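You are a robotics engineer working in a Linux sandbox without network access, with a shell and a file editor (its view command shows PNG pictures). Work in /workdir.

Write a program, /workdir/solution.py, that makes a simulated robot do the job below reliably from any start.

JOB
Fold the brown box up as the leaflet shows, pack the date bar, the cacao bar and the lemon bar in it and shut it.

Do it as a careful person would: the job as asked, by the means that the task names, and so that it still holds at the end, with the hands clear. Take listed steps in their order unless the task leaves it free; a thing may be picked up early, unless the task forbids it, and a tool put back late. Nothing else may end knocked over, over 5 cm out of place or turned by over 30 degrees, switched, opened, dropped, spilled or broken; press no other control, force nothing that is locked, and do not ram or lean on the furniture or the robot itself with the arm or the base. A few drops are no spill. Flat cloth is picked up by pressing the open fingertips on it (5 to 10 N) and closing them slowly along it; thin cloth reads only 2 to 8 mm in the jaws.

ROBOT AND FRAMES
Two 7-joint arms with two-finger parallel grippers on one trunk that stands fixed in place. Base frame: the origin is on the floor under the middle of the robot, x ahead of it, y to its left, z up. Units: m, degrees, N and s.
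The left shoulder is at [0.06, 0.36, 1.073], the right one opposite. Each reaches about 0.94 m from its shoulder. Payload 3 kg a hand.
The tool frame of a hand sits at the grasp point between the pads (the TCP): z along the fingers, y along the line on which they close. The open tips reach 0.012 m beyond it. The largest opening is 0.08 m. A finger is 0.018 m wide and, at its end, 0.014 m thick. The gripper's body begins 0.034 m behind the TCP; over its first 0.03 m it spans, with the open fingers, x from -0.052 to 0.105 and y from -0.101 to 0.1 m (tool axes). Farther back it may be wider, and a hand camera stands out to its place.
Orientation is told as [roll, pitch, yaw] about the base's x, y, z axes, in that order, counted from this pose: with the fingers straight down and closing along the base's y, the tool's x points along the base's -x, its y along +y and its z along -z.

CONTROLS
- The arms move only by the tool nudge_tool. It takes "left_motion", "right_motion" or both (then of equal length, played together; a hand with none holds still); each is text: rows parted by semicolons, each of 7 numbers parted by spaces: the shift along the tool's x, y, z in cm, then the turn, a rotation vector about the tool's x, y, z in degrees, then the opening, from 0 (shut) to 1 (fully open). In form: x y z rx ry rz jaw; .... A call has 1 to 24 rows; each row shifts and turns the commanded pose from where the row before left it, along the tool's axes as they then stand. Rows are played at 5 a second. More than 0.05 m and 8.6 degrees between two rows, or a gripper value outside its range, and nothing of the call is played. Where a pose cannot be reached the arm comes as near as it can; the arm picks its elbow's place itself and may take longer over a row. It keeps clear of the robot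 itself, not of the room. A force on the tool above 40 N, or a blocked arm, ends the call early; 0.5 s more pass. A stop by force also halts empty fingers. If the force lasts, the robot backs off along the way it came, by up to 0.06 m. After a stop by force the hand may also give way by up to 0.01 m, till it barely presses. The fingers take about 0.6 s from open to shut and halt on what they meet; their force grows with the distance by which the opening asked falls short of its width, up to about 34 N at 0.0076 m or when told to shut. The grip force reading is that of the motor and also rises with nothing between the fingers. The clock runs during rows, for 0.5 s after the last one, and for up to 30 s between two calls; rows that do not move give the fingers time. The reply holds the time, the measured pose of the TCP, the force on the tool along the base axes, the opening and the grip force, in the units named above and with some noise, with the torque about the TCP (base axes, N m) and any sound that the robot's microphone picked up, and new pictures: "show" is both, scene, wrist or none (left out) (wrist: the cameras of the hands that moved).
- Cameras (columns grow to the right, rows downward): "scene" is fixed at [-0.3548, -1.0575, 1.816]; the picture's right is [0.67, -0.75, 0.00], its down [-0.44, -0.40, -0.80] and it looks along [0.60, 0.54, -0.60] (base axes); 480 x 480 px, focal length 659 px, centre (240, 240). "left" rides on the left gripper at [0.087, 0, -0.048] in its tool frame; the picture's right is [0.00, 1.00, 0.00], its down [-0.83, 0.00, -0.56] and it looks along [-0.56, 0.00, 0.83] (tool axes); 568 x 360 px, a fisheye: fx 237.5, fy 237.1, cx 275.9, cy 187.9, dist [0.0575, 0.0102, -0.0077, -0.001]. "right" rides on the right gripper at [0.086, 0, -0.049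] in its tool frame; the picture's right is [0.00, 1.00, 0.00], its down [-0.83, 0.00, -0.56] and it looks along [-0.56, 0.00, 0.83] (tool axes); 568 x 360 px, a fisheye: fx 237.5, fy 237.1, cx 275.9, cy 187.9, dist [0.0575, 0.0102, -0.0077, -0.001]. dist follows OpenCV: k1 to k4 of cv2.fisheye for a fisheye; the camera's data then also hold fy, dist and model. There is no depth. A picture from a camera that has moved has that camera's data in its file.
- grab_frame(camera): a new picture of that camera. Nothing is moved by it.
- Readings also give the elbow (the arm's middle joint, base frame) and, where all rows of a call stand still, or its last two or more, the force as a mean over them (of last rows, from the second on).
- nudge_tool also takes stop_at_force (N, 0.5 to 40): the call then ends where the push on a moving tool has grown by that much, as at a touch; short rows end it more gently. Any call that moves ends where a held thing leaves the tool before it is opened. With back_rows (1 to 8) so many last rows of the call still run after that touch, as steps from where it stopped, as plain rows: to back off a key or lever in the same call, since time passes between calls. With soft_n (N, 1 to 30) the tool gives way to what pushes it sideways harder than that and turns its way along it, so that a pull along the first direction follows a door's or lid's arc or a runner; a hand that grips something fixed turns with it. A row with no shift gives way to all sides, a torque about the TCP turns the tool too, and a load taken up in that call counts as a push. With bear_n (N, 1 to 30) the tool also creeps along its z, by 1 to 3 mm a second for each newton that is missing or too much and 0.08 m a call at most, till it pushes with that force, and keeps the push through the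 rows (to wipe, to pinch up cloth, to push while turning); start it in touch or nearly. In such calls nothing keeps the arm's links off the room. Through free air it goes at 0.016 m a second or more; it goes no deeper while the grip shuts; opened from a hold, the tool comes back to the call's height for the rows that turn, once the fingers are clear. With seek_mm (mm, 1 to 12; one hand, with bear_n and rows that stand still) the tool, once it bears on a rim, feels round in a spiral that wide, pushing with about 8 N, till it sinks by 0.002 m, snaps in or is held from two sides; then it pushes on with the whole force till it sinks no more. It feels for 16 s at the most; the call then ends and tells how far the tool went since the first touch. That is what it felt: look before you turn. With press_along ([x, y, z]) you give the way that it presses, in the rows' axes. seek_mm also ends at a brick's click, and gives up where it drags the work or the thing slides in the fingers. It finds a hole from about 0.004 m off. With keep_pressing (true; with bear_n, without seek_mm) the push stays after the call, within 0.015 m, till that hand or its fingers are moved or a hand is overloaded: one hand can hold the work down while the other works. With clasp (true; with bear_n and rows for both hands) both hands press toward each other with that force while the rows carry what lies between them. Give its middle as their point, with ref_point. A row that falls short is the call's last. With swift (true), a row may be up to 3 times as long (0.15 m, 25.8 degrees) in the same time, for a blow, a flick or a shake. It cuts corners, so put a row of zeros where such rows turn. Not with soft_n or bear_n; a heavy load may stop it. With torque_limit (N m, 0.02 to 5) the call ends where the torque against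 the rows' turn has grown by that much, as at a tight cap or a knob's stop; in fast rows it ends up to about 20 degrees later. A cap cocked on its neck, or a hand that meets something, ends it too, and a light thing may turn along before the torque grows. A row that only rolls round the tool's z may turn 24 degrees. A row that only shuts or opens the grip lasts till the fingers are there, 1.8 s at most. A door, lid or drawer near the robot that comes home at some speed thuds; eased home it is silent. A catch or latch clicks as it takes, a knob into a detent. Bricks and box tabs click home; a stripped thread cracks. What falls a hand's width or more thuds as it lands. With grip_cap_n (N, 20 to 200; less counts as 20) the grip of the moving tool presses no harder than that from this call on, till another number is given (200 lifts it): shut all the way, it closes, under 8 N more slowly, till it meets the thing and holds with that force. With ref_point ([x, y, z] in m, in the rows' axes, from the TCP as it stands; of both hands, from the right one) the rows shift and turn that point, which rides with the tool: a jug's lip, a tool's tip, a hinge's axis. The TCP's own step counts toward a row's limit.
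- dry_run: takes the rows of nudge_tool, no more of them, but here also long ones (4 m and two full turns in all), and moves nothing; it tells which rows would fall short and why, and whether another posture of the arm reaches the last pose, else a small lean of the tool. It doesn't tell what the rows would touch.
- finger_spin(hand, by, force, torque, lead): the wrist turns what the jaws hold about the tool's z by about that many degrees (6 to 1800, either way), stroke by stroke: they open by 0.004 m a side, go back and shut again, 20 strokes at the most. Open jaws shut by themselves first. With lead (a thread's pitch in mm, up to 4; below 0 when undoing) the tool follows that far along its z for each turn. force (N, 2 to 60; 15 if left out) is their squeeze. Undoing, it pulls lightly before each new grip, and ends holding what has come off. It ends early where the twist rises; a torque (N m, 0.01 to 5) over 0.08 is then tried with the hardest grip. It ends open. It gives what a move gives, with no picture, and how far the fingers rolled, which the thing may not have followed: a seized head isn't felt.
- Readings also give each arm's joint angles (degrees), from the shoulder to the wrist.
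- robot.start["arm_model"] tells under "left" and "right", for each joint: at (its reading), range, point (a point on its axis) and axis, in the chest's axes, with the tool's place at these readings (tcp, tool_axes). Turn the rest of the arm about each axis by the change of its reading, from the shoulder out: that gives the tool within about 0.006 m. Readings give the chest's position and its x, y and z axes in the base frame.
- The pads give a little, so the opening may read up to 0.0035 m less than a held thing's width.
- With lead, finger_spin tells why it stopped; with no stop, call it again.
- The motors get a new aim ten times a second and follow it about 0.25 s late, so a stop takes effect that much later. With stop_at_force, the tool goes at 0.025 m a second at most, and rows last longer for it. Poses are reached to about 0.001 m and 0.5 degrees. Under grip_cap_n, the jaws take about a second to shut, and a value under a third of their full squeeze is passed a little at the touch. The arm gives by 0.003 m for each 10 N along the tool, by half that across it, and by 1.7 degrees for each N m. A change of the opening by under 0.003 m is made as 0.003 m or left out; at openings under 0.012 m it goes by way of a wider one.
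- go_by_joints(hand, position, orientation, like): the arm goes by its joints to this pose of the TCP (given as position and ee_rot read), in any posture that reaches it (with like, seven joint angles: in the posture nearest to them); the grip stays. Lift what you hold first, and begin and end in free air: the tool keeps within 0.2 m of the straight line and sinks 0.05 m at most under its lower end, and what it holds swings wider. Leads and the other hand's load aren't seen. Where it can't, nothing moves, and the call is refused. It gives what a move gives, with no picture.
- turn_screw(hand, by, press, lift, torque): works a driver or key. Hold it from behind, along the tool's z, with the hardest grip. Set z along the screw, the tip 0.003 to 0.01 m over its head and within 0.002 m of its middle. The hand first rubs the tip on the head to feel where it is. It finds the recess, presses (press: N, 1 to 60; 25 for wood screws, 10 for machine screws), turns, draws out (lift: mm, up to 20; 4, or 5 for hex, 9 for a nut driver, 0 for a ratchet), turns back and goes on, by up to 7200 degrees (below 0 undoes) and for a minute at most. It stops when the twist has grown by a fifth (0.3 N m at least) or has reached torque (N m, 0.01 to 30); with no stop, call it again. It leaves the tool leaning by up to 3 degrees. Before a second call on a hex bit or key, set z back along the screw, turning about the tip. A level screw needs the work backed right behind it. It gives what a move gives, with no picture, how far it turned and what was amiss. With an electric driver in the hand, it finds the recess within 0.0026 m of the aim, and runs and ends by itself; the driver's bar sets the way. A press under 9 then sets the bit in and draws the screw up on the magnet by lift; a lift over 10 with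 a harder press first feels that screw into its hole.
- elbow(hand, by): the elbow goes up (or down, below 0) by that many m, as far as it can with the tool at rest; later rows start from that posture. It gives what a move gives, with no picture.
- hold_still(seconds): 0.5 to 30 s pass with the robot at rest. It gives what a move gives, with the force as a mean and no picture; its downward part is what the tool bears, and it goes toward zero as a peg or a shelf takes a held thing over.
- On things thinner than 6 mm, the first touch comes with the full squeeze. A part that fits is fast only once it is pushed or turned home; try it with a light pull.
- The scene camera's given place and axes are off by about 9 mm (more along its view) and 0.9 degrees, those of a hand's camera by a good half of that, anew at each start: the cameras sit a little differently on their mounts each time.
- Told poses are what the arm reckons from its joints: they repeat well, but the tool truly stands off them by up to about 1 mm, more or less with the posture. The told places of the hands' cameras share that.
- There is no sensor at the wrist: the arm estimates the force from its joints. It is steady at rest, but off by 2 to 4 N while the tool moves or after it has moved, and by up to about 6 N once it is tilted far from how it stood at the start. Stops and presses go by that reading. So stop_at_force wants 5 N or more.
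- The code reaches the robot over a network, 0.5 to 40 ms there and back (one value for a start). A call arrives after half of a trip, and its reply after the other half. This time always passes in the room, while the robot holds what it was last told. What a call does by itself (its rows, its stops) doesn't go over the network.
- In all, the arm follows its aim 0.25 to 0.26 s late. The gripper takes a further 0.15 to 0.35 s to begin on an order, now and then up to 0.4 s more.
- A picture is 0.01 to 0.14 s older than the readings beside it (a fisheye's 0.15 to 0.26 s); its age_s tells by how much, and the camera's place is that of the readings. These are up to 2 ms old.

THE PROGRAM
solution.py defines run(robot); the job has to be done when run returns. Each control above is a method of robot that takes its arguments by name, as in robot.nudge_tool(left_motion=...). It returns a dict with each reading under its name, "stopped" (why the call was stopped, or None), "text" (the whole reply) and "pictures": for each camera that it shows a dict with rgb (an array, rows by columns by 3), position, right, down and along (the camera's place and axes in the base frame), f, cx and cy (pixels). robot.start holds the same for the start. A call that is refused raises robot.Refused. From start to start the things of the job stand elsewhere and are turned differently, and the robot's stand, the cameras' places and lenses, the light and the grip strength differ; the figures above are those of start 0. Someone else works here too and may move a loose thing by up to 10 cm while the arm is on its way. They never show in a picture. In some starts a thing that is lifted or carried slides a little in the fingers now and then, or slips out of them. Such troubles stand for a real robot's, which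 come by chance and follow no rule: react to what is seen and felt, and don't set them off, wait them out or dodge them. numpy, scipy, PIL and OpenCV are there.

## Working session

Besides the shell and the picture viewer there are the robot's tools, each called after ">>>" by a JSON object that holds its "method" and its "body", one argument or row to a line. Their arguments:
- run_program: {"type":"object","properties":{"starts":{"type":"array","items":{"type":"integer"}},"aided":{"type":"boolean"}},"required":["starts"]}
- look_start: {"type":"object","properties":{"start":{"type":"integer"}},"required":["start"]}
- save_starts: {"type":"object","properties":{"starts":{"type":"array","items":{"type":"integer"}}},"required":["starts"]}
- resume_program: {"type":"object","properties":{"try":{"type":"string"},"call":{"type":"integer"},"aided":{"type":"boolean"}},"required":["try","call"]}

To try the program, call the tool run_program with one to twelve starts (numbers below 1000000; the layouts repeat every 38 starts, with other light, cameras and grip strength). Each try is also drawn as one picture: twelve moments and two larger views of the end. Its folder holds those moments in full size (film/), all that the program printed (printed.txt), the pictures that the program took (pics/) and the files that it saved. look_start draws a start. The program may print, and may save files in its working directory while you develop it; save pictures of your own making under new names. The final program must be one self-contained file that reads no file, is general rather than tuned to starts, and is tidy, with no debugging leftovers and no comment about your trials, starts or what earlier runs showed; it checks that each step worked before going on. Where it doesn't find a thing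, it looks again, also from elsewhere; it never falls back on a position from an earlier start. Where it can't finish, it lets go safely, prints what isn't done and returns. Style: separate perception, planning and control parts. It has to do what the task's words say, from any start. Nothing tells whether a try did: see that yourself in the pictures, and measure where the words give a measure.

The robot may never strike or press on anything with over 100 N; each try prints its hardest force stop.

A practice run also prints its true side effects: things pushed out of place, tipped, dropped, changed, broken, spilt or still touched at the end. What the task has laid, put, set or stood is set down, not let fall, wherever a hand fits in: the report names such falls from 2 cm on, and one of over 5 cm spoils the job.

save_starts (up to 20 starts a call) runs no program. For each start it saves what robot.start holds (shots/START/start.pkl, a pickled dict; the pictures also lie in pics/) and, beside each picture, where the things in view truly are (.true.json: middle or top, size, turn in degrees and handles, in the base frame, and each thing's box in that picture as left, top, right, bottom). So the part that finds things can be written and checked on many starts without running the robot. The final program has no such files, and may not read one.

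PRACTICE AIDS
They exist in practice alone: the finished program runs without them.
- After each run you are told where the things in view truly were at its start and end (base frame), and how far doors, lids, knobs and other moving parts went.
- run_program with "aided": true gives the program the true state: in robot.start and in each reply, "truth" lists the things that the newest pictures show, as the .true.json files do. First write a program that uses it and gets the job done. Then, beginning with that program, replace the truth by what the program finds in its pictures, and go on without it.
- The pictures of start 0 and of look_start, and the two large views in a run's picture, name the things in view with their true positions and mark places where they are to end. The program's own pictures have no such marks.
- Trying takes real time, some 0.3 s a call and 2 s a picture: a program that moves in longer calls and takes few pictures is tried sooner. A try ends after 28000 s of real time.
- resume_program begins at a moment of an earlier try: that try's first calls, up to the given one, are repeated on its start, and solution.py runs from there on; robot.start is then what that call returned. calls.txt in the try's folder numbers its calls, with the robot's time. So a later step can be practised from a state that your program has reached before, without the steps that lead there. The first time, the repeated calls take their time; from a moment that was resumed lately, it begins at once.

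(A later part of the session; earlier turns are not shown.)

View /workdir/dev/v/a.png

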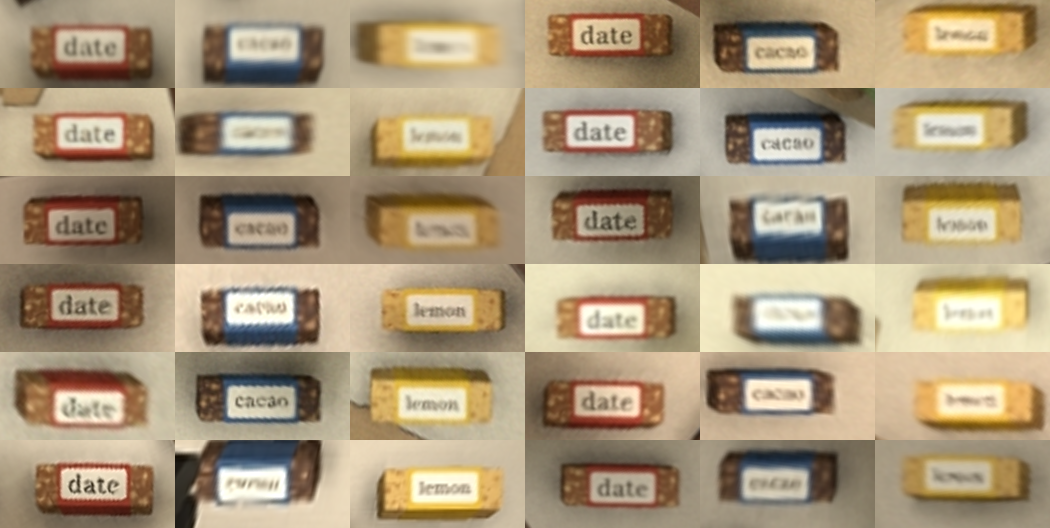

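```bash
cd /workdir/dev; ls; wc -l src/*.py; cat src/a_base.py src/b_aid.py src/d_ctrl.py src/z_dev.py
```

```text
cam.py
col.py
col2.py
dill_lite.py
e1.py
e2.py
e3.py
e4.py
e5.py
film.py
gap.py
kin.py
lay.py
layouts.py
lib0.py
lib1.py
loc.py
reach.py
sim.py
src
src_v1
src_v2
src_v3
src_v4
src_v5
sub.py
top.py
v
x1.py
x2.py
x3.py
   66 src/a_base.py
   20 src/b_aid.py
  180 src/c_plan.py
   69 src/d_ctrl.py
  234 src/e_job.py
   25 src/z_dev.py
  594 total
"""Fold a roll-end mailer box, pack three bars in it and shut it."""
import cv2
import numpy as np
from scipy.optimize import least_squares
from scipy.spatial.transform import Rotation

# Lengths are in mm and angles in degrees throughout; heights count from the table top.
# Box frame: origin under the middle of the base, +y toward the lid, +x toward the right side.
HANDS = ("left", "right")
TABLE_Z = 740.0
DOWN = np.diag([-1.0, 1.0, -1.0])
CARD = 3.0
SIDE_X, SIDE_L = 81.5, 43.5
EAR_Y = 68.3
WALL_Y, WALL_L, TOP_L, INNER_L = 71.5, 43.5, 6.5, 40.5
BACK_L, LID_L = 43.1, 132.8
WING_X, WING_L = 77.0, 36.0
FLAP_Y, FLAP_L = 247.4, 35.6
BAR_NAMES = ("date", "cacao", "lemon")


class Trouble(Exception):
    """A step that cannot be carried out."""


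def unit(angle):
    return np.array([np.cos(np.radians(angle)), np.sin(np.radians(angle))])


def wrap(angle, centre=0.0, period=360.0):
    return (angle - centre + period / 2) % period - period / 2 + centre


def turn(vector):
    return Rotation.from_rotvec(vector, degrees=True).as_matrix()


def other(hand):
    return "left" if hand == "right" else "right"


class Place:
    """A pose on the table."""

    def __init__(self, x, y, yaw):
        self.xy = np.array([x, y], float)
        self.yaw = float(yaw)
        self.axes = turn([0, 0, yaw])

    def world(self, points):
        points = np.asarray(points, float)
        n = points.shape[-1]
        return points @ self.axes[:n, :n].T + np.append(self.xy, 0)[:n]

    def local(self, points):
        points = np.asarray(points, float)
        n = points.shape[-1]
        return (points - np.append(self.xy, 0)[:n]) @ self.axes[:n, :n]

    def __repr__(self):
        return "(%.1f, %.1f, %.1f deg)" % (*self.xy, self.yaw)


ROOM = Place(0, 0, 0)


class Eyes:
    def __init__(self, robot):
        self.robot = robot; self.edge = 527.0; self.T = {}
        self.take(robot.start.get('truth', []))
    def take(self, T):
        for t in T: self.T[t['name']] = t
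    def look(self, *cams):
        seen = {}
        for c in cams:
            T = self.robot.grab_frame(camera=c)['truth']; self.take(T)
            seen.update({t['name'][10:]: t['now'] for t in T if 'now' in t})
        b = self.T['brown box']
        print('    SEE', b['centre'], b['yaw'], b['tilt'], ' '.join('%s=%.0f' % (''.join(w[0] for w in k.split()), v) for k, v in seen.items() if abs(v) > 1))
    @property
    def box(self):
        b = self.T['brown box']; return Place(b['centre'][0]*1000, b['centre'][1]*1000, b['yaw'])
    def bar(self, n):
        b = self.T[n + ' bar']; return Place(b['centre'][0]*1000, b['centre'][1]*1000, b['yaw'])


# ------------------------------------------------------------------- control
class Arms:
    """Plays waypoints and keeps track of the commanded poses."""

    def __init__(self, robot):
        self.robot = robot
        self.reply = robot.start
        self.clicks = 0
        self.aim = {hand: self.measured(hand) for hand in HANDS}

    def measured(self, hand):
        axes = Rotation.from_euler("xyz", self.reply[hand + "_ee_rot"], degrees=True).as_matrix()
        swing = np.cross([0, 0, 1], axes[:, 2])
        swing *= np.degrees(np.arccos(min(1.0, axes[2, 2]))) / max(np.linalg.norm(swing), 1e-9)
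        twist = turn(-swing) @ axes
        yaw = wrap(np.degrees(np.arctan2(twist[1, 0], twist[0, 0])), YAW_MIDDLE[hand])
        position = np.array(self.reply[hand + "_position"]) * 1000 - [0, 0, TABLE_Z]
        return np.array([*position, yaw, *swing[:2], min(80.0, self.opening(hand))])

    def opening(self, hand):
        return self.reply[hand + "_opening"] * 1000

    def force(self, hand):
        return np.array(self.reply[hand + "_contact_force"])

    def settle(self, hands):
        """In free air, count on from where the hands truly are."""
        for hand in hands:
            self.aim[hand] = with_jaw(self.measured(hand), self.aim[hand][6])

    def play(self, paths, step=40.0, spin=8.0, **options):
        """Move each hand through its waypoints, all starting together."""
        rows = {hand: self.subdivide(self.aim[hand], path, step, spin) for hand, path in paths.items()}
        count = max(len(r) for r in rows.values())
        for first in range(0, count, 24):
            motions = {}
            for hand, ways in rows.items():
                chunk = [ways[min(i, len(ways) - 1)] for i in range(first, min(first + 24, count))]
                motions[hand + "_motion"] = ";".join(map(self.row, [self.aim[hand]] + chunk, chunk))
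                self.aim[hand] = chunk[-1]
            self.reply = self.robot.nudge_tool(**motions, **options)
            debug_reply(self)
            text = self.reply["text"]
            self.clicks += text.count("click")
            for hand in rows:
                if "commanded pose is now" in text or hand + " hand out of reach" in text:
                    self.aim[hand] = with_jaw(self.measured(hand), self.aim[hand][6])
            if self.reply["stopped"]:
                return False
        return True

    @staticmethod
    def subdivide(start, path, step, spin):
        ways = []
        for goal in path:
            change = goal - start
            angle = np.hypot(change[3], np.hypot(*change[4:6])) * 1.05
            n = int(np.ceil(max(np.linalg.norm(change[:3]) / step, angle / spin, 1e-3)))
            ways += [with_jaw(start + change * (i + 1) / n, goal[6]) for i in range(n)]
            start = goal
        return ways

    @staticmethod
    def row(start, goal):
        axes = attitude(start)
        spin = Rotation.from_matrix(axes.T @ attitude(goal)).as_rotvec(degrees=True)
        return " ".join("%.4f" % v for v in (*(axes.T @ (goal - start)[:3] / 10), *spin, goal[6] / 80))


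FIRST, LAST = 0, 99
JOINTS = False
def debug_reply(arms):
    for ln in arms.reply['text'].split('\n'):
        if not ln.startswith(('stops so far','t:','left_','right_','chest','left joints','right joints')): print('  >',ln[:300])
    if arms.reply['stopped'] and 'held thing' not in arms.reply['text']: raise Trouble('stopped')
def report(job, tag, cam=None):
    a = job.arms; out = '%-9s t %.1f' % (tag, a.reply['t'])
    for h in HANDS:
        e = a.measured(h) - a.aim[h]; f = a.force(h)
        out += ' | %s e(%.1f %.1f %.1f) F(%.1f %.1f %.1f) w%.1f g%.0f' % (h[0], *e[:3], *f, a.opening(h), a.reply[h + '_grip_force']) + (' q' + ','.join('%.0f' % v for v in a.reply[h + '_joint angles']) if JOINTS else '')
    print(out)
    if type(a.robot).__name__ == 'Sim': a.robot.note(tag)
    if cam: job.eyes.look(cam)
def run(robot):
    job = Job(robot)
    local = type(robot).__name__ == 'Sim'
    if local and robot.saved: job.arms.aim, vars_ = robot.saved; job.__dict__.update(vars_)
    for k, name in sorted((int(n[1:].split('_')[0]), n) for n in dir(job) if n[0] == 's' and n[1].isdigit()):
        if FIRST <= k <= LAST:
            print('==', name)
            if local: robot.stage(k, name, (job.arms.aim, {a: b for a, b in job.__dict__.items() if a not in ('arms', 'eyes')}))
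            try: getattr(job, name)()
            except Trouble as e: print('TROUBLE', e); return
    if local: robot.stage(LAST + 1, 'end', (job.arms.aim, {a: b for a, b in job.__dict__.items() if a not in ('arms', 'eyes')}))
```

```bash
cd /workdir/dev; cat src/c_plan.py
```

```text
# ------------------------------------------------------------------ planning
# A waypoint is [x, y, z of the TCP, yaw, lean about x, lean about y, opening].
YAW_MIDDLE = {"left": -85.0, "right": 65.0}
TIP = (0, 0, 12)
INNER_CORNER = (-8.5, 0, 11.5)
OUTER_CORNER = (7.5, 0, 12)
PRESS = 9.0
ROLL_X = -18.0


def attitude(way):
    return turn([way[4], way[5], 0]) @ turn([0, 0, way[3]]) @ DOWN


def waypoint(hand, place, at, facing, lean=0.0, toward=None, jaw=0.0, part=TIP):
    """Put `part` of the tool at `at`, the camera side facing one way and the wrist leaning another."""
    yaw = wrap(place.yaw + facing - 180, YAW_MIDDLE[hand])
    tilt = lean * unit(place.yaw + (facing if toward is None else toward) + 90)
    way = np.array([0, 0, 0, yaw, *tilt, jaw], float)
    way[:3] = place.world(at) - attitude(way) @ part
    return way


def raised(way, by):
    return way + [0, 0, by, 0, 0, 0, 0]


def shifted(way, place, by):
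    return way + np.r_[place.axes @ by, np.zeros(4)]


def with_jaw(way, jaw):
    return np.append(way[:6], jaw)


def hold_down(hand, box, at, facing, lean, skew=0.0):
    """Shut fingers bearing on flat card."""
    toward = facing + np.degrees(np.arctan2(skew, lean))
    corner = (7.5, -13 * np.sign(skew), 12)
    return waypoint(hand, box, (*at, CARD - PRESS), facing, np.hypot(lean, skew), toward, part=corner)


def fold_path(hand, box, hinge, outward, length, stop, end_lean, skew=0.0):
    """Get under an overhanging panel, carry it round and crease it flat on its parent."""
    def way(uz, lean):
        at = hinge + uz[0] * unit(outward)
        toward = outward + np.degrees(np.arctan2(skew, lean))
        return waypoint(hand, box, (*at, uz[1]), outward, np.hypot(lean, skew), toward, part=(-8.5, -13 * np.sign(skew), 11.5))

    def face(angle, radius, push=0.0):
        return radius * unit(angle) + (CARD / 2 - push) * unit(angle - 90) + [0, CARD / 2]

    ramp = 30.0
    below = 12 * unit(270 - ramp)
    enter = [way((length + 9, 15), ramp), way((length + 9, -15), ramp), way((length - 5, -15), ramp)]
    lift = [way(face(a, length) + below, ramp) for a in range(0, 61, 12)]
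    over = []
    for a in np.linspace(60, stop, round((stop - 60) / 15) + 1)[1:]:
        share = (a - 60) / (stop - 60)
        radius = np.interp(a, [120, 180], [length - 12, length + 2] if length > 40 else [length - 6, length + 8])
        push = np.interp(a, [60, 135, 165, 180], [1, 4, 3, 4] if length > 40 else [1, 4, 2, -3])
        over.append(way(face(a, radius, push), ramp + (end_lean - ramp) * share))
    if stop > 90:
        leave = [way(face(a, length - 8), end_lean) for a in (150, 120, 90) if a < stop] + [way((16, length + 15), end_lean)]
    else:
        leave = [way(face(55, length - 8), end_lean), way((length, length / 2), end_lean), way((length + 5, length), end_lean)]
    return enter, lift, over, leave


def astride(hand, box, side, at, lean, jaw, facing, back=0.0):
    """Jaws across a side wall that leans outward; `at` is (inward, along the box, up the wall)."""
    point = turn([0, side * lean, 0]) @ [-side * at[0], at[1], at[2]] + [side * SIDE_X, 0, CARD / 2]
    return waypoint(hand, box, point, facing, np.hypot(lean, back), np.degrees(np.arctan2(back, side * lean)), jaw)


def ear_path(hand, box, side, end):
    """Sweep an ear round with one finger, then pinch it flat on the side wall."""
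    def way(inward, along, lean, jaw=44.0, up=22.0):
        return astride(hand, box, side, (inward, end * (EAR_Y - along), up), lean, jaw, FACING[hand])

    enter = [way(-68, -38, 6, up=60), way(-68, -38, 6, up=24)]
    sweep = [way(*p) for p in ((-34, -40, 8), (-15, -32, 11), (-3, -15, 14), (1, 5, 14), (1, 24, 14))]
    pinch = [way(1, 24, 14, 0)] * 4
    leave = [way(1, 24, 14)] * 3 + [way(3, 0, 14), way(3, -22, 14), way(3, -22, 14, up=60)]
    return enter, sweep, pinch, leave


def slide_path(grip, box, route):
    """The waypoints of a hand that takes the box along the route."""
    path, last = [], box
    for goal in route:
        n = int(max(abs(goal.yaw - last.yaw) / 7.5, np.linalg.norm(goal.xy - last.xy) / 15)) + 1
        for share in np.arange(1, n + 1) / n:
            place = Place(*(last.xy + (goal.xy - last.xy) * share), last.yaw + (goal.yaw - last.yaw) * share)
            spin = place.yaw - box.yaw
            path.append(np.r_[place.world(box.local(grip[:3])), grip[3] + spin, turn([0, 0, spin])[:2, :2] @ grip[4:6], grip[6]])
        last = goal
    return path


def side_grip(hand, box, side, end, lean=18.0, jaw=50.0, up=20.0):
    """A hold on a side wall near one end, the wrist leaning out past that end."""
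    return astride(hand, box, side, (0, end * 42, up), lean, jaw, FACING[hand], end * BACK)


import os; LF=float(os.environ.get("LF",0)); FACING = {"left": float(os.environ.get("FL",270)), "right": float(os.environ.get("FR",90))}; BACK=float(os.environ.get("BACK",12))
def roll_path(box):
    """Push the front wall upright, turn the inner wall over its top and fork it down inside."""
    jaw = 31.0
    inward = np.sign(attitude(waypoint("left", box, (0, 0, 0), 0))[:, 1] @ box.axes[:, 1])

    def way(uz, lean, across, opening=jaw):
        return waypoint("left", box, (ROLL_X, -WALL_Y - uz[0], uz[1]), 0, lean, -90, opening, (0, inward * across, 12))

    back = jaw / 2 + 13.5
    enter = way((102, 23), 14, back)
    lift = [way(uz, lean, back) for uz, lean in (((84, 24), 15), ((72, 42), 21), ((58, 56), 27), ((44, 66), 32), ((30, 73), 32), ((15, 77), 32), ((1, 78), 32))]
    over = [way(uz, lean, back) for uz, lean in (((-14, 77), 32), ((-26, 73), 32), ((-36, 65), 31), ((-42, 54), 30))]
    over.append(way((0.5, 30), 25, -jaw / 2))
    down = [way((0.5, z), lean, -jaw / 2) for z, lean in ((27, 18), (23, 9), (19, 0), (7, 0))]
    pinch = way((-TOP_L / 2, 8), 0, 0, 0)
    return enter, lift, over, down, pinch


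def lid_face(hinge, angle, radius):
    """A point of the lid's outer face, behind and above the foot of the back wall."""
    return np.array([0, CARD / 2 + hinge]) + radius * unit(angle) + CARD / 2 * unit(angle - 90)


def back_path(box, x, start):
    """Get under the end of the lid and bring it upright together with the back wall."""
    def way(uz):
        return waypoint("right", box, (x, WALL_Y + uz[0], uz[1]), 90, 30, part=INNER_CORNER)

    length, below = BACK_L + LID_L, 14 * unit(240)
    first = lid_face(0, start, length) + below
    enter = [way((length + 24, 60)), way((length + 24, 30)), way((length + 14, first[1])), way(first)]
    lift = [way(lid_face(0, a, length) + below) for a in np.linspace(start, 55, 6)]
    lift += [way(lid_face(0, a, length - 16)) for a in (65, 77, 90)]
    leave = [way(lid_face(0, a, length - 16)) for a in (75, 60)] + [way(lid_face(0, a, length) + below) for a in (45, 30, 20)]
    return enter, lift, leave + [way((length + 20, 60))]


def on_lid(box, at, lean, across):
    """The right hand, open along the box, with a point of its front finger at `at` (behind the back wall, up)."""
    facing, jaw = LF, 57.0
    ahead = -np.sign(attitude(waypoint("right", box, (0, 0, 0), facing))[:, 1] @ box.axes[:, 1])
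    return waypoint("right", box, (0, WALL_Y + at[0], at[1]), facing, lean, 90, jaw, (0, ahead * (jaw / 2 + across), 12))


def lid_path(box, start):
    """Raise the back wall by the end of the lid, then bring the lid over till the rear finger backs the wall."""
    length, below = BACK_L + LID_L, 10 * unit(261)
    first = lid_face(0, start, length) + below
    enter = [on_lid(box, first + step, 30, 13) for step in ((22, 25), (22, 0), (8, 0))]
    lift = [on_lid(box, lid_face(0, a, length) + below, 30, 13) for a in np.linspace(start, 60, 4)]
    lift += [on_lid(box, lid_face(0, a, length - 16), 30, 13) for a in (70, 80, 90)]
    lift += [on_lid(box, lid_face(BACK_L, 180 - gape, radius), 32, 13) for gape, radius in ((75, 104), (60, 88))]
    lower = [on_lid(box, lid_face(BACK_L, 180 - gape, radius), 34, 13) for gape, radius in ((48, 72), (40, 65), (33, 63))]
    return enter, lift, lower + [over_lid(box, a) for a in (27, 22)]


def over_lid(box, gape, push=2.5):
    """One finger on the nearly shut lid, the other behind the back wall."""
    lean, radius = (np.interp(gape, [0, 10, 22, 27], v) for v in ([15, 25, 34, 34], [53, 52, 51.5, 51]))
    return raised(on_lid(box, lid_face(BACK_L, 180 - gape, radius), lean, 0), -push)


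def at_flap(box, gape, bend, radius=20.0):
    """The left hand on the flap while that is bent by `bend` on a lid that stands open by `gape`."""
    angle = 180 - gape + bend
    y, z = [WALL_Y, CARD / 2 + BACK_L] + LID_L * unit(180 - gape) + radius * unit(angle) + CARD / 2 * unit(angle - 90)
    return waypoint("left", box, (0, y, z), 270, 22, part=INNER_CORNER)


def on_front(box):
    """The left hand bearing on the top of the front wall."""
    return waypoint("left", box, (0, -69, 46.5 - PRESS + 3), 270, 34, part=OUTER_CORNER)
```

```bash
cd /workdir/dev; cat src/e_job.py
```

```text
# ----------------------------------------------------------------------- job
CLEAR = 90.0
SOFT = 29.5
FLAP_SET = float(os.environ.get("FS", 125))


class Job:
    def __init__(self, robot):
        self.arms = Arms(robot)
        self.eyes = Eyes(robot)
        self.lane = -200.0

    def travel(self, goals, height=CLEAR):
        """Go up, across and down to each hand's goal."""
        arms = self.arms
        paths = {}
        for hand, goal in goals.items():
            start = arms.aim[hand]
            paths[hand] = [raised(start, height - start[2])] if start[2] < height - 5 else []
            paths[hand].append(raised(goal, max(0, height - goal[2])))
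        arms.play(paths)
        arms.settle(goals)
        if any(np.abs(goal - arms.aim[hand]).max() > 0.5 for hand, goal in goals.items()):
            arms.play({hand: [goal] for hand, goal in goals.items()}, 25)

    @staticmethod
    def ease_down(hold):
        return [raised(hold, z) for z in np.arange(PRESS + 3, -1, -3)]

    def aside(self, hand):
        side = 1 if hand == "left" else -1
        return waypoint(hand, ROOM, (520, self.lane + side * 300, 200), 90 * side, jaw=self.arms.aim[hand][6])

    def fold(self, worker, path, hold):
        arms, holder = self.arms, other(worker)
        enter, lift, over, leave = path
        self.travel({worker: raised(enter[0], 10), holder: raised(hold, PRESS + 12)})
        arms.play({worker: enter, holder: self.ease_down(hold)}, 7); report(self, "entered")
        arms.play({worker: lift}, 10); report(self, "lifted")
        arms.play({worker: over}, 12); report(self, "over", worker)
        arms.play({worker: leave}, 25)

    def carry(self, at, facing, route):
        """Take the box by a standing wall and slide it along the route."""
        arms, box = self.arms, self.eyes.box
        grip = waypoint("right", box, (*at, 20), facing, jaw=56)
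        total = route[-1].yaw - box.yaw
        grip[3] = wrap(grip[3] + total / 2, YAW_MIDDLE["right"], 180) - total / 2
        self.travel({"right": grip, "left": self.aside("left")})
        arms.play({"right": [with_jaw(grip, 0)] * 3}); report(self, "gripped")
        path = slide_path(with_jaw(grip, 0), box, route)
        arms.play({"right": path}); report(self, "carried")
        free = with_jaw(path[-1], 50)
        arms.play({"right": [free] * 3 + [raised(free, 150)]})
        self.eyes.look("right")

    def s0_drag(self):
        arms, eyes = self.arms, self.eyes
        box = eyes.box
        self.near = 1 if box.axes[0, 0] < 0 else -1
        self.along = np.interp(wrap(box.yaw, 0, 180), [-30, 0, 20], [10, -35, -48])
        limit = min(eyes.bar(n).world([(x, y) for x in (-17, 17) for y in (-48, 48)])[:, 1].min() for n in BAR_NAMES) - 10
        y = min(self.lane, limit - (182 if self.near > 0 else 290))
        x = eyes.edge - 36 - (box.axes[:2, :2] @ [self.near * 119, self.near * self.along])[0]
        route = [Place(box.xy[0], min(y, box.xy[1]), box.yaw), Place(x, y, box.yaw)]
        press = waypoint("right", ROOM, (*box.world((0, 30)), CARD - 6), 180, jaw=80)
        self.travel({"right": raised(press, 18), "left": self.aside("left")})
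        arms.play({"right": [press]}, 4); report(self, "pressed")
        path = slide_path(press, box, route)
        arms.play({"right": path}, 8); report(self, "dragged")
        arms.play({"right": [raised(path[-1], 15), raised(path[-1], 170)]})
        eyes.look("right")

    def s1_side(self):
        box, n = self.eyes.box, self.near
        outward = 90 - 90 * n
        path = fold_path("left", box, (n * SIDE_X, n * self.along), outward, SIDE_L, 139, 28)
        self.fold("left", path, hold_down("right", box, (-n * 40, n * 55), outward + 115, 15))
        self.eyes.look("right")
        box = self.eyes.box
        x, yaw = min(self.eyes.edge + 10, 535), wrap(270, box.yaw)
        self.carry((n * SIDE_X, 20), 90, [Place(x, box.xy[1], (box.yaw + yaw) / 2), Place(x, self.lane, yaw)])

    def s2_side(self):
        box, n = self.eyes.box, -self.near
        worker = "right" if n > 0 else "left"
        path = fold_path(worker, box, (n * SIDE_X, -46), 90 - 90 * n, SIDE_L, 139, 26)
        self.fold(worker, path, hold_down(other(worker), box, (-n * 40, 35), 90 + 90 * n, 6))
        self.eyes.look("right")

    def s3_ears(self):
        arms = self.arms
        for side, end in ((1, -1), (-1, 1), (1, 1), (-1, -1)):
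            box = self.eyes.box
            worker = "right" if side > 0 else "left"
            holder = other(worker)
            enter, sweep, pinch, leave = ear_path(worker, box, side, end)
            over, grip = side_grip(holder, box, -side, -end, up=65), side_grip(holder, box, -side, -end)
            self.travel({worker: enter[0], holder: over})
            arms.play({worker: enter[1:], holder: [grip] * 2 + [with_jaw(grip, 0)] * 4}, 20); report(self, "gripped")
            arms.play({worker: sweep}, 10); report(self, "swept", "left")
            arms.play({worker: pinch}); report(self, "pinched", "left")
            arms.play({worker: leave}, 15)
            if (side, end) != (-1, -1):
                arms.play({holder: [grip] * 3 + [over]}, 25); report(self, "left", "left")

    def s4_front(self):
        arms, box = self.arms, self.eyes.box
        enter, lift, over, leave = fold_path("left", box, (-10, -WALL_Y), -90, WALL_L + TOP_L + INNER_L, 86, 30, -20)
        self.travel({"left": raised(enter[0], 10)})
        arms.play({"left": enter, "right": [raised(arms.aim["right"], -2)]}, 7); report(self, "entered", "left")
        arms.play({"left": lift}, 10); report(self, "lifted", "left")
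        arms.play({"left": over}, 12); report(self, "over", "left")
        arms.play({"left": leave}, 25)
        self.eyes.look("right")

    def s5_carry(self):
        arms, box = self.arms, self.eyes.box
        goal = Place(self.eyes.edge + 100, self.lane + 10, wrap(165, box.yaw))
        arms.play({"left": [raised(arms.aim["left"], 40), self.aside("left")]})
        arms.play({"right": [side_grip("right", box, 1, 1, 0, 0, 19)]}, 3, 4)
        path = slide_path(arms.aim["right"], box, [goal])
        arms.play({"right": path + [raised(path[-1], -2)]}); report(self, "carried", "right")

    def s6_roll(self):
        arms = self.arms
        self.eyes.look("right")
        goal = self.eyes.box
        enter, lift, over, down, pinch = roll_path(goal)
        self.travel({"left": enter})
        arms.play({"left": lift}, 12); report(self, "lifted", "left")
        arms.play({"left": over[:-1]}, 10); report(self, "over", "left")
        behind = np.r_[goal.axes @ [0, 45, 10], np.zeros(4)]
        for side, lean in ((-1, 22), (1, 6)):
            free = side_grip("right", goal, -side, 1, 0, 30, 70)
            above = side_grip("right", goal, side, 1, lean, 56, 65)
            grip = side_grip("right", goal, side, 1, lean, 56)
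            arms.play({"right": [with_jaw(arms.aim["right"], 30)] * 3 + [free]}, 25); report(self, "freed", "left")
            arms.play({"right": [free + behind, above + behind, above]})
            arms.play({"right": [grip] + [with_jaw(grip, 0)] * 4}, 20); report(self, "second", "left")
            arms.play({"right": [side_grip("right", goal, side, 1, 0, 0, 18)]}, 3, 4); report(self, "upright", "left")
            if side < 0:
                arms.play({"left": over[-1:]}, 5); report(self, "over", "left")
        arms.play({"right": [with_jaw(arms.aim["right"], 30)] * 3 + [side_grip("right", goal, 1, 1, 0, 30, 70)]}, 25); report(self, "freed", "left")
        arms.play({"right": [arms.aim["right"] + behind, self.aside("right")]}, 30)
        arms.play({"left": down}, 5); report(self, "down", "left")
        arms.clicks = 0
        free = with_jaw(pinch, 30)
        seat = waypoint("left", goal, (0, -WALL_Y + 4, 48), 0)
        for attempt in range(3):
            arms.play({"left": [with_jaw(pinch, 22)] * 3 + [pinch] * 6}, grip_cap_n=20); report(self, "pinched", "left")
            arms.play({"left": [raised(pinch, -16 - attempt)] * 3}, 3); report(self, "sunk", "left")
            arms.play({"left": [pinch] + [free] * 3 + [raised(free, 55)]}, 20, grip_cap_n=200); report(self, "open", "left")
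            arms.play({"left": [raised(seat, 14)] * 4 + [raised(seat, 3)]}, 20)
            arms.play({"left": [raised(seat, -15)] * 3}, 3); report(self, "seat", "left")
            arms.play({"left": [raised(seat, 14)]}, 10)
            if arms.clicks >= 2:
                break
            arms.play({"left": [raised(free, 55)] * 4 + [free]}, 10)
        arms.play({"left": [raised(seat, 100)]})
        self.eyes.look("left")

    def s7_turn(self):
        box = self.eyes.box
        self.carry((-SIDE_X, 0), 90, [Place(self.eyes.edge + 180, self.lane, wrap(90, box.yaw))])

    def s8_flap(self):
        box = self.eyes.box
        path = fold_path("left", box, (30, FLAP_Y), 90, FLAP_L, FLAP_SET, 26, -14)
        self.fold("left", path, hold_down("right", box, (-30, 153), 270, 12, -18))
        self.eyes.look("right")

    def s9_wings(self):
        for side, worker in ((1, "left"), (-1, "right")):
            box = self.eyes.box
            path = fold_path(worker, box, (side * WING_X, 214), 90 - 90 * side, WING_L, 180, 25)
            self.fold(worker, path, hold_down(other(worker), box, (-side * 50, 160), 90 + 90 * side, 14))
            self.eyes.look("right")

    def s10_back(self):
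        arms, eyes = self.arms, self.eyes
        limit = min(eyes.bar(n).world([(x, y) for x in (-17, 17) for y in (-48, 48)])[:, 1].min() for n in BAR_NAMES)
        self.carry((-SIDE_X, -25), 90, [Place(eyes.edge + 78, min(-145, limit - 115), wrap(163, eyes.box.yaw))])
        box = eyes.box
        enter, lift, leave = back_path(box, 45, -1.5)
        self.fold("right", (enter, lift[:6], lift[6:], leave), hold_down("left", box, (20, -35), 270, 0))
        eyes.look("right")

    def s11_pack(self):
        arms, eyes = self.arms, self.eyes
        arms.play({"right": [self.aside("right")]})
        for count, name in enumerate(BAR_NAMES):
            bar, box = eyes.bar(name), eyes.box
            facing = wrap(bar.yaw + 90, 110, 180) - bar.yaw
            pick = waypoint("left", bar, (0, 0, 5), facing, jaw=56)
            self.travel({"left": raised(pick, 40)})
            arms.play({"left": [pick] * 2 + [with_jaw(pick, SOFT)] * 5}, 20); report(self, "picked")

            def at(x, jaw, lift=0.0):
                return waypoint("left", box, (x, 2, CARD + 5.5 + lift), 270, jaw=jaw)

            x = (28, -28, 0)[count]
            self.travel({"left": at(x, SOFT, 50)})
            arms.play({"left": [at(x, SOFT, 20), at(x, SOFT, 1.5)]}, 10)
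            if count == 1:
                arms.play({"left": [at(3, SOFT, 1.5), at(x, SOFT, 1.5)]}, 8)
            arms.play({"left": [at(x, SOFT)] + [at(x, 40)] * 4 + [at(x, 40, 25), at(x, 40, 50)]}, 15); report(self, "placed")
            if count == 1:
                arms.play({"left": [at(13, 0, 50)] * 3 + [at(13, 0), at(-19, 0), at(-12, 0), at(-12, 0, 50)]}, 8)
            eyes.look("left")
            print([eyes.box.local(eyes.bar(n).xy).round(1).tolist() + [round(wrap(eyes.bar(n).yaw - eyes.box.yaw, 0, 180), 1)] for n in BAR_NAMES])

    def s12_shut(self):
        arms, box = self.arms, self.eyes.box
        enter, lift, lower = lid_path(box, 28)
        hold = on_front(box)
        self.travel({"left": raised(hold, PRESS + 12), "right": enter[0]}, 130)
        arms.play({"left": self.ease_down(hold), "right": enter[1:]}, 10); report(self, "entered", "right")
        arms.play({"right": lift}, 12); report(self, "lifted", "right")
        ready = at_flap(box, 22, 20, 24)
        arms.play({"left": [raised(hold, 10), shifted(hold, box, (0, -40, 45)), shifted(ready, box, (0, -20, 5))]}, 15)
        arms.play({"right": lower}, 6); report(self, "lowered", "right")
        arms.play({"left": [ready] + [at_flap(box, 23, b) for b in (40, 55, 70)]}, 8); report(self, "met", "right")
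        arms.play({"left": [at_flap(box, 22, b) for b in (80, 92, 106, 120)]}, 8); report(self, "tucked", "right")
        steps = ((19, 120, 20), (16, 120, 20), (13, 115, 19), (10, 100, 13))
        arms.play({"right": [over_lid(box, a, 3.5) for a, _, _ in steps], "left": [at_flap(box, *step) for step in steps]}); report(self, "in", "right")
        arms.play({"left": [shifted(arms.aim["left"], box, v) for v in ((0, -14, 3), (0, -60, 25))]}, 15); report(self, "away", "right")
        for a, push in ((5, 3), (2, 4), (0, 5), (0, 8)):
            arms.play({"right": [over_lid(box, a, push)]}, 3); report(self, "pressed", "right")
        free = shifted(over_lid(box, 0), box, (0, 4, 8))
        arms.play({"right": [over_lid(box, 0), free, raised(free, 120)]}, 8); report(self, "done", "right")
        self.arms.robot.hold_still(seconds=8); report(self, "later", "right")
```

```bash
cd /workdir/dev; cat cam.py top.py; cat loc.py; cat /tmp/l.sh /tmp/f.sh; cat layouts.py
```

```text
import numpy as np,cv2,pickle
def proj(c,P):
    P=np.asarray(P,float); d=P-c['position']; x,y,z=d@c['right'],d@c['down'],d@c['along']
    if c.get('model')=='fisheye':
        r=np.hypot(x,y)+1e-12; th=np.arctan2(r,z); k=c['dist']; t2=th*th
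        td=th*(1+t2*(k[0]+t2*(k[1]+t2*(k[2]+t2*k[3]))))
        return np.stack([c['cx']+c['f']*td*x/r,c['cy']+c['fy']*td*y/r],-1)
    return np.stack([c['cx']+c['f']*x/z,c['cy']+c['f']*y/z],-1)
def plane(c,o,u,v,ur,vr,res):
    U,V=np.meshgrid(np.arange(ur[0],ur[1],res),np.arange(vr[0],vr[1],res))
    P=np.array(o)+U[...,None]*np.array(u)+V[...,None]*np.array(v)
    m=proj(c,P).astype(np.float32)
    return cv2.remap(c['rgb'][...,::-1].copy(),m[...,0],m[...,1],cv2.INTER_CUBIC)
def grid(im,ur,vr,res,step=0.01,col=(255,255,0)):
    im=im.copy(); o=im.copy()
    for u in np.arange(np.ceil(ur[0]/step)*step,ur[1],step):
        x=int(round((u-ur[0])/res)); cv2.line(o,(x,0),(x,im.shape[0]),col,1); cv2.putText(im,'%d'%round(u*1000),(x+1,12),0,0.38,(0,0,255),1)
    for v in np.arange(np.ceil(vr[0]/step)*step,vr[1],step):
        y=int(round((v-vr[0])/res)); cv2.line(o,(0,y),(im.shape[1],y),col,1); cv2.putText(im,'%d'%round(v*1000),(1,y-1),0,0.38,(0,0,255),1)
    return cv2.addWeighted(im,0.75,o,0.25,0)
def load(f,cam='right'): return pickle.load(open(f,'rb'))['pictures'][cam]
import sys; sys.path.insert(0,'/workdir/dev')
from cam import *
def top(c,res=0.004):
    return plane(c,[0,0,.74],[0,-1,0],[-1,0,0],(-.3,.75),(-1.05,-.4),res)
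if __name__=='__main__':
    ims=[]
    for s in range(38):
        im=top(load(f'/workdir/shots/{s}/start.pkl'),.004); cv2.putText(im,str(s),(2,14),0,.5,(0,0,255),2); ims.append(im)
    ims+=[ims[0]*0]*2
    cv2.imwrite('/workdir/dev/v/a.png',np.vstack([np.hstack(ims[i:i+5]) for i in range(0,40,5)]))
import sys,time,os; sys.path.insert(0,'/workdir/dev'); from sim import *
import types
def source(first=0,last=99,eyes='b_aid'):
    s=''.join(open('/workdir/dev/src/%s.py'%f).read() for f in('a_base',eyes,'c_plan','d_ctrl','e_job','z_dev'))
    return s.replace('FIRST, LAST = 0, 99','FIRST, LAST = %d, %d'%(first,last))
if __name__=='__main__':
    if sys.argv[1]=='build': open('/workdir/solution.py','w').write(source(int(sys.argv[2]),int(sys.argv[3]),*sys.argv[4:])); sys.exit()
    start,first,last=map(int,sys.argv[1:4]); kw=eval('dict(%s)'%(sys.argv[4] if len(sys.argv)>4 else ''))
    sol=types.ModuleType('sol'); sys.modules['sol']=sol; exec(compile(source(first,last),'sol','exec'),sol.__dict__)
    t=time.time()
    if first: s=pickle.load(open(f'/tmp/snap_{start}_{first}.pkl','rb')); s.P.update(kw)
    else: s=Sim(start,**{'edge':.527,**kw})
    try: sol.run(s)
    finally:
        print('sim t %.0f real %.0f'%(s.d.time,time.time()-t),{k:float(v) for k,v in s.angles().items()}); pickle.dump((s.P,s.hist),open('/tmp/last.pkl','wb'))
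cd /workdir; python3 dev/loc.py "$@" 2>&1 | sed 's/np.float64//g' | cut -c1-${W:-260}
sed -E "s/rs=.*iw=90//; s/'(right|left)_front_ear\|wall_top': ...,? ?//g; s/'base\|[a-z]*': ...,? ?//g; s/  +\{/   {/"
import json,numpy as np
def layout(s):
    T={}; Y=None
    for c in ['scene','right','left']:
        for t in json.load(open(f'/workdir/shots/{s}/pics/000_{c}.true.json'))['things']:
            T[t['name']]=t
            if t['name']=='pothos cutting': Y=t['centre'][1]*1000
    bars={n:(*(np.array(T[n+' bar']['centre'][:2])*1000),T[n+' bar']['yaw']) for n in('date','cacao','lemon')}
    b=T['brown box']
    return (b['centre'][0]*1000,b['centre'][1]*1000,b['yaw']),bars,Y
```

```bash
cd /workdir; ls runs; ls runs/029_start1 runs/029_start1/pics; ls shots/1 shots/1/pics; cat shots/1/pics/000_right.json; cat shots/1/pics/000_right.true.json | head -c 3000
```

```text
003_start26
004_start26
005_start26
006_start1
007_start1
008_start1
009_start1
010_start1
011_start1
012_start1
012_start19
012_start9
013_start1
013_start19
013_start9
014_start1
014_start37
015_start1
015_start3
016_start1
016_start11
017_start1
017_start9
018_start1
019_start1
020_start1
021_start1
022_start1
023_start1
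024_start1
025_start1
026_start12
026_start2
026_start3
026_start7
026_start9
027_start1
028_start1
029_start1
runs/029_start1:
calls.txt
film
film.png
pics
printed.txt
solution.py

runs/029_start1/pics:
154_right.json
154_right.png
161_left.json
161_left.png
163_right.json
163_right.png
170_left.json
170_left.png
172_right.json
172_right.png
179_right.json
179_right.png
181_right.json
181_right.png
188_right.json
188_right.png
195_right.json
195_right.png
197_right.json
197_right.png
207_left.json
207_left.png
220_left.json
220_left.png
229_left.json
229_left.png
233_right.json
233_right.png
236_right.json
236_right.png
240_right.json
240_right.png
242_right.json
242_right.png
244_right.json
244_right.png
246_right.json
246_right.png
248_right.json
248_right.png
250_right.json
250_right.png
252_right.json
252_right.png
254_right.json
254_right.png
256_right.json
256_right.png
258_right.json
258_right.png
261_right.json
261_right.png
shots/1:
pics
start.pkl

shots/1/pics:
000_left.json
000_left.png
000_left.true.json
000_right.json
000_right.png
000_right.true.json
000_scene.json
000_scene.png
000_scene.true.json
{"position": [0.4414, -0.1524, 1.021], "right": [-0.0019, 1.0, 0.0007], "down": [0.8274, 0.0012, 0.5616], "along": [0.5616, 0.0017, -0.8274], "f": 237.5, "cx": 275.9, "cy": 187.9, "fy": 237.1, "dist": [0.0575, 0.0102, -0.0077, -0.001], "model": "fisheye", "age_s": 0.21}{"time_s": 0.0, "things": [{"name": "brown box", "centre": [0.642, -0.163, 0.741], "size": [0.163, 0.143, 0.003], "yaw": 176.0, "tilt": 0, "foot_top_z": [0.74, 0.743], "box": [219, 137, 330, 234]}, {"name": "date bar", "centre": [0.613, 0.154, 0.749], "size": [0.034, 0.095, 0.019], "yaw": 143.0, "tilt": 0, "foot_top_z": [0.74, 0.759], "box": [445, 154, 482, 201]}, {"name": "brown box inside", "top":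 [0.642, -0.164, 0.743], "size": [0.136, 0.106], "yaw": 176.0}, {"name": "cacao bar", "centre": [0.695, 0.129, 0.749], "size": [0.034, 0.095, 0.019], "yaw": 174.0, "tilt": 0, "foot_top_z": [0.74, 0.759], "box": [411, 206, 461, 231]}, {"name": "lemon bar", "centre": [0.808, 0.141, 0.749], "size": [0.034, 0.095, 0.019], "yaw": -93.0, "tilt": 0, "foot_top_z": [0.74, 0.759], "box": [409, 240, 437, 276]}, {"name": "brown box right side", "centre": [0.539, -0.156, 0.741], "moves": "turns", "axis": [0.07, 1.0, 0.0], "pivot": [0.561, -0.157, 0.741], "now": 0.0, "shut_open": [90.0, 0.0], "box": [219, 105, 335, 144]}, {"name": "pothos cutting", "centre": [0.669, 0.285, 0.824], "size": [0.037, 0.032, 0.132], "yaw": -20.0, "tilt": 0, "foot_top_z": [0.758, 0.89], "box": [494, 202, 552, 271]}, {"name": "brown box right front ear", "centre": [0.546, -0.061, 0.741], "handles": [[0.551, -0.04, 0.741]], "moves": "turns", "axis": [1.0, -0.07, 0.0], "pivot": [0.543, -0.088, 0.741], "now": -0.0, "shut_open": [90.0, 0.0], "box": [328, 114, 374, 146]}, {"name": "brown box right back ear", "centre": [0.533, -0.248, 0.741], "handles": [[0.536, -0.266, 0.741]], "moves": "turns", "axis": [-1.0, 0.07, 0.0], "pivot": [0.534, -0.224, 0.741], "now": 0.0, "shut_open": [90.0, 0.0], "box": [181, 105, 224, 138]}, {"name": "pothos cutting", "centre": [0.723, 0.285, 0.824], "size": [0.037, 0.032, 0.132], "yaw": 20.0, "tilt": 0, "foot_top_z": [0.758, 0.89], "box": [480, 219, 540, 289]}, {"name": "brown box front wall", "centre": [0.648, -0.07, 0.741], "moves": "turns", "axis": [1.0, -0.07, 0.0], "pivot": [0.647, -0.091, 0.741], "now": -0.0, "shut_open": [90.0, 0.0], "box": [312, 143, 362, 237]}, {"name": "brown box back wall", "centre": [0.636, -0.256, 0.741], "moves": "turns", "axis": [-1.0, 0.07, 0.0], "pivot":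 [0.637, -0.234, 0.741], "now": -0.0, "shut_open": [90.0, 0.0], "box": [187, 135, 226, 231]}, {"name": "brown box wall top", "centre": [0.65, -0.045, 0.741], "moves": "turns", "axis": [1.0, -0.07, 0.0], "pivot": [0.65, -0.048, 0.741], "now": -0.0, "shut_open": [90.0, 0.0], "box": [337, 148, 365, 234]}, {"name": "glass tube", "centre": [0.669, 0.375, 0.813], "size": [0.027, 0.027, 0.135], "yaw": -90.0, "tilt": 0, "foot_top_z": [0.746, 0.881], "box": [526, 201, 565, 261]}, {"name": "brown box inner wall", "centre": [0.652, -0.02, 0.741], "handles": [[0.653, -0.007, 0.741]], "moves": "turns", "axis": [1.0, -0.07, 0.0], "pivot": [0.65, -0.041, 0.741], "now": 0.0, "shut_open": [90.0, 0.0], "box": [341, 148, 392, 234]}, {"name": "brown box right lid wing", "centre": [0.537, -0.34, 0.741]
```

```bash
cd /workdir; cat > /tmp/cs.py <<'E'
import cv2,sys,numpy as np
fs=sys.argv[2:]; n=int(sys.argv[1]); ims=[]
for f in fs:
    im=cv2.imread(f); im=cv2.resize(im,(568,360)); cv2.putText(im,f.split('/')[1]+'/'+f.split('/')[-1],(2,14),0,.5,(0,0,255),1); ims.append(im)
while len(ims)%n: ims.append(ims[0]*0)
cv2.imwrite('dev/v/a.png',np.vstack([np.hstack(ims[i:i+n]) for i in range(0,len(ims),n)]))
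E
ls runs/017_start1/pics/*.png | tr '\n' ' '; python3 /tmp/cs.py 3 shots/1/pics/000_right.png shots/24/pics/000_right.png shots/20/pics/000_right.png runs/029_start1/pics/{163_right,181_right,197_right,207_left,229_left,261_right}.png
```

```text
runs/017_start1/pics/000_left.png runs/017_start1/pics/000_right.png runs/017_start1/pics/000_scene.png runs/017_start1/pics/007_right.png runs/017_start1/pics/015_left.png runs/017_start1/pics/017_right.png runs/017_start1/pics/025_right.png runs/017_start1/pics/033_left.png runs/017_start1/pics/035_right.png runs/017_start1/pics/042_left.png runs/017_start1/pics/044_left.png runs/017_start1/pics/048_left.png runs/017_start1/pics/054_left.png runs/017_start1/pics/056_left.png runs/017_start1/pics/060_left.png runs/017_start1/pics/066_left.png runs/017_start1/pics/069_left.png runs/017_start1/pics/073_left.png runs/017_start1/pics/079_left.png runs/017_start1/pics/081_left.png runs/017_start1/pics/087_left.png runs/017_start1/pics/090_left.png runs/017_start1/pics/092_left.png runs/017_start1/pics/094_right.png runs/017_start1/pics/099_right.png runs/017_start1/pics/104_left.png runs/017_start1/pics/106_left.png runs/017_start1/pics/109_left.png runs/017_start1/pics/111_left.png runs/017_start1/pics/113_left.png runs/017_start1/pics/115_left.png runs/017_start1/pics/119_left.png runs/017_start1/pics/121_left.png runs/017_start1/pics/123_left.png runs/017_start1/pics/125_left.png runs/017_start1/pics/129_left.png runs/017_start1/pics/131_left.png runs/017_start1/pics/133_left.png runs/017_start1/pics/135_left.png runs/017_start1/pics/137_left.png runs/017_start1/pics/145_right.png runs/017_start1/pics/152_left.png runs/017_start1/pics/154_right.png runs/017_start1/pics/161_left.png runs/017_start1/pics/163_right.png runs/017_start1/pics/170_right.png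 runs/017_start1/pics/172_right.png runs/017_start1/pics/179_right.png runs/017_start1/pics/186_right.png runs/017_start1/pics/188_right.png runs/017_start1/pics/199_left.png runs/017_start1/pics/211_left.png runs/017_start1/pics/223_left.png 
```

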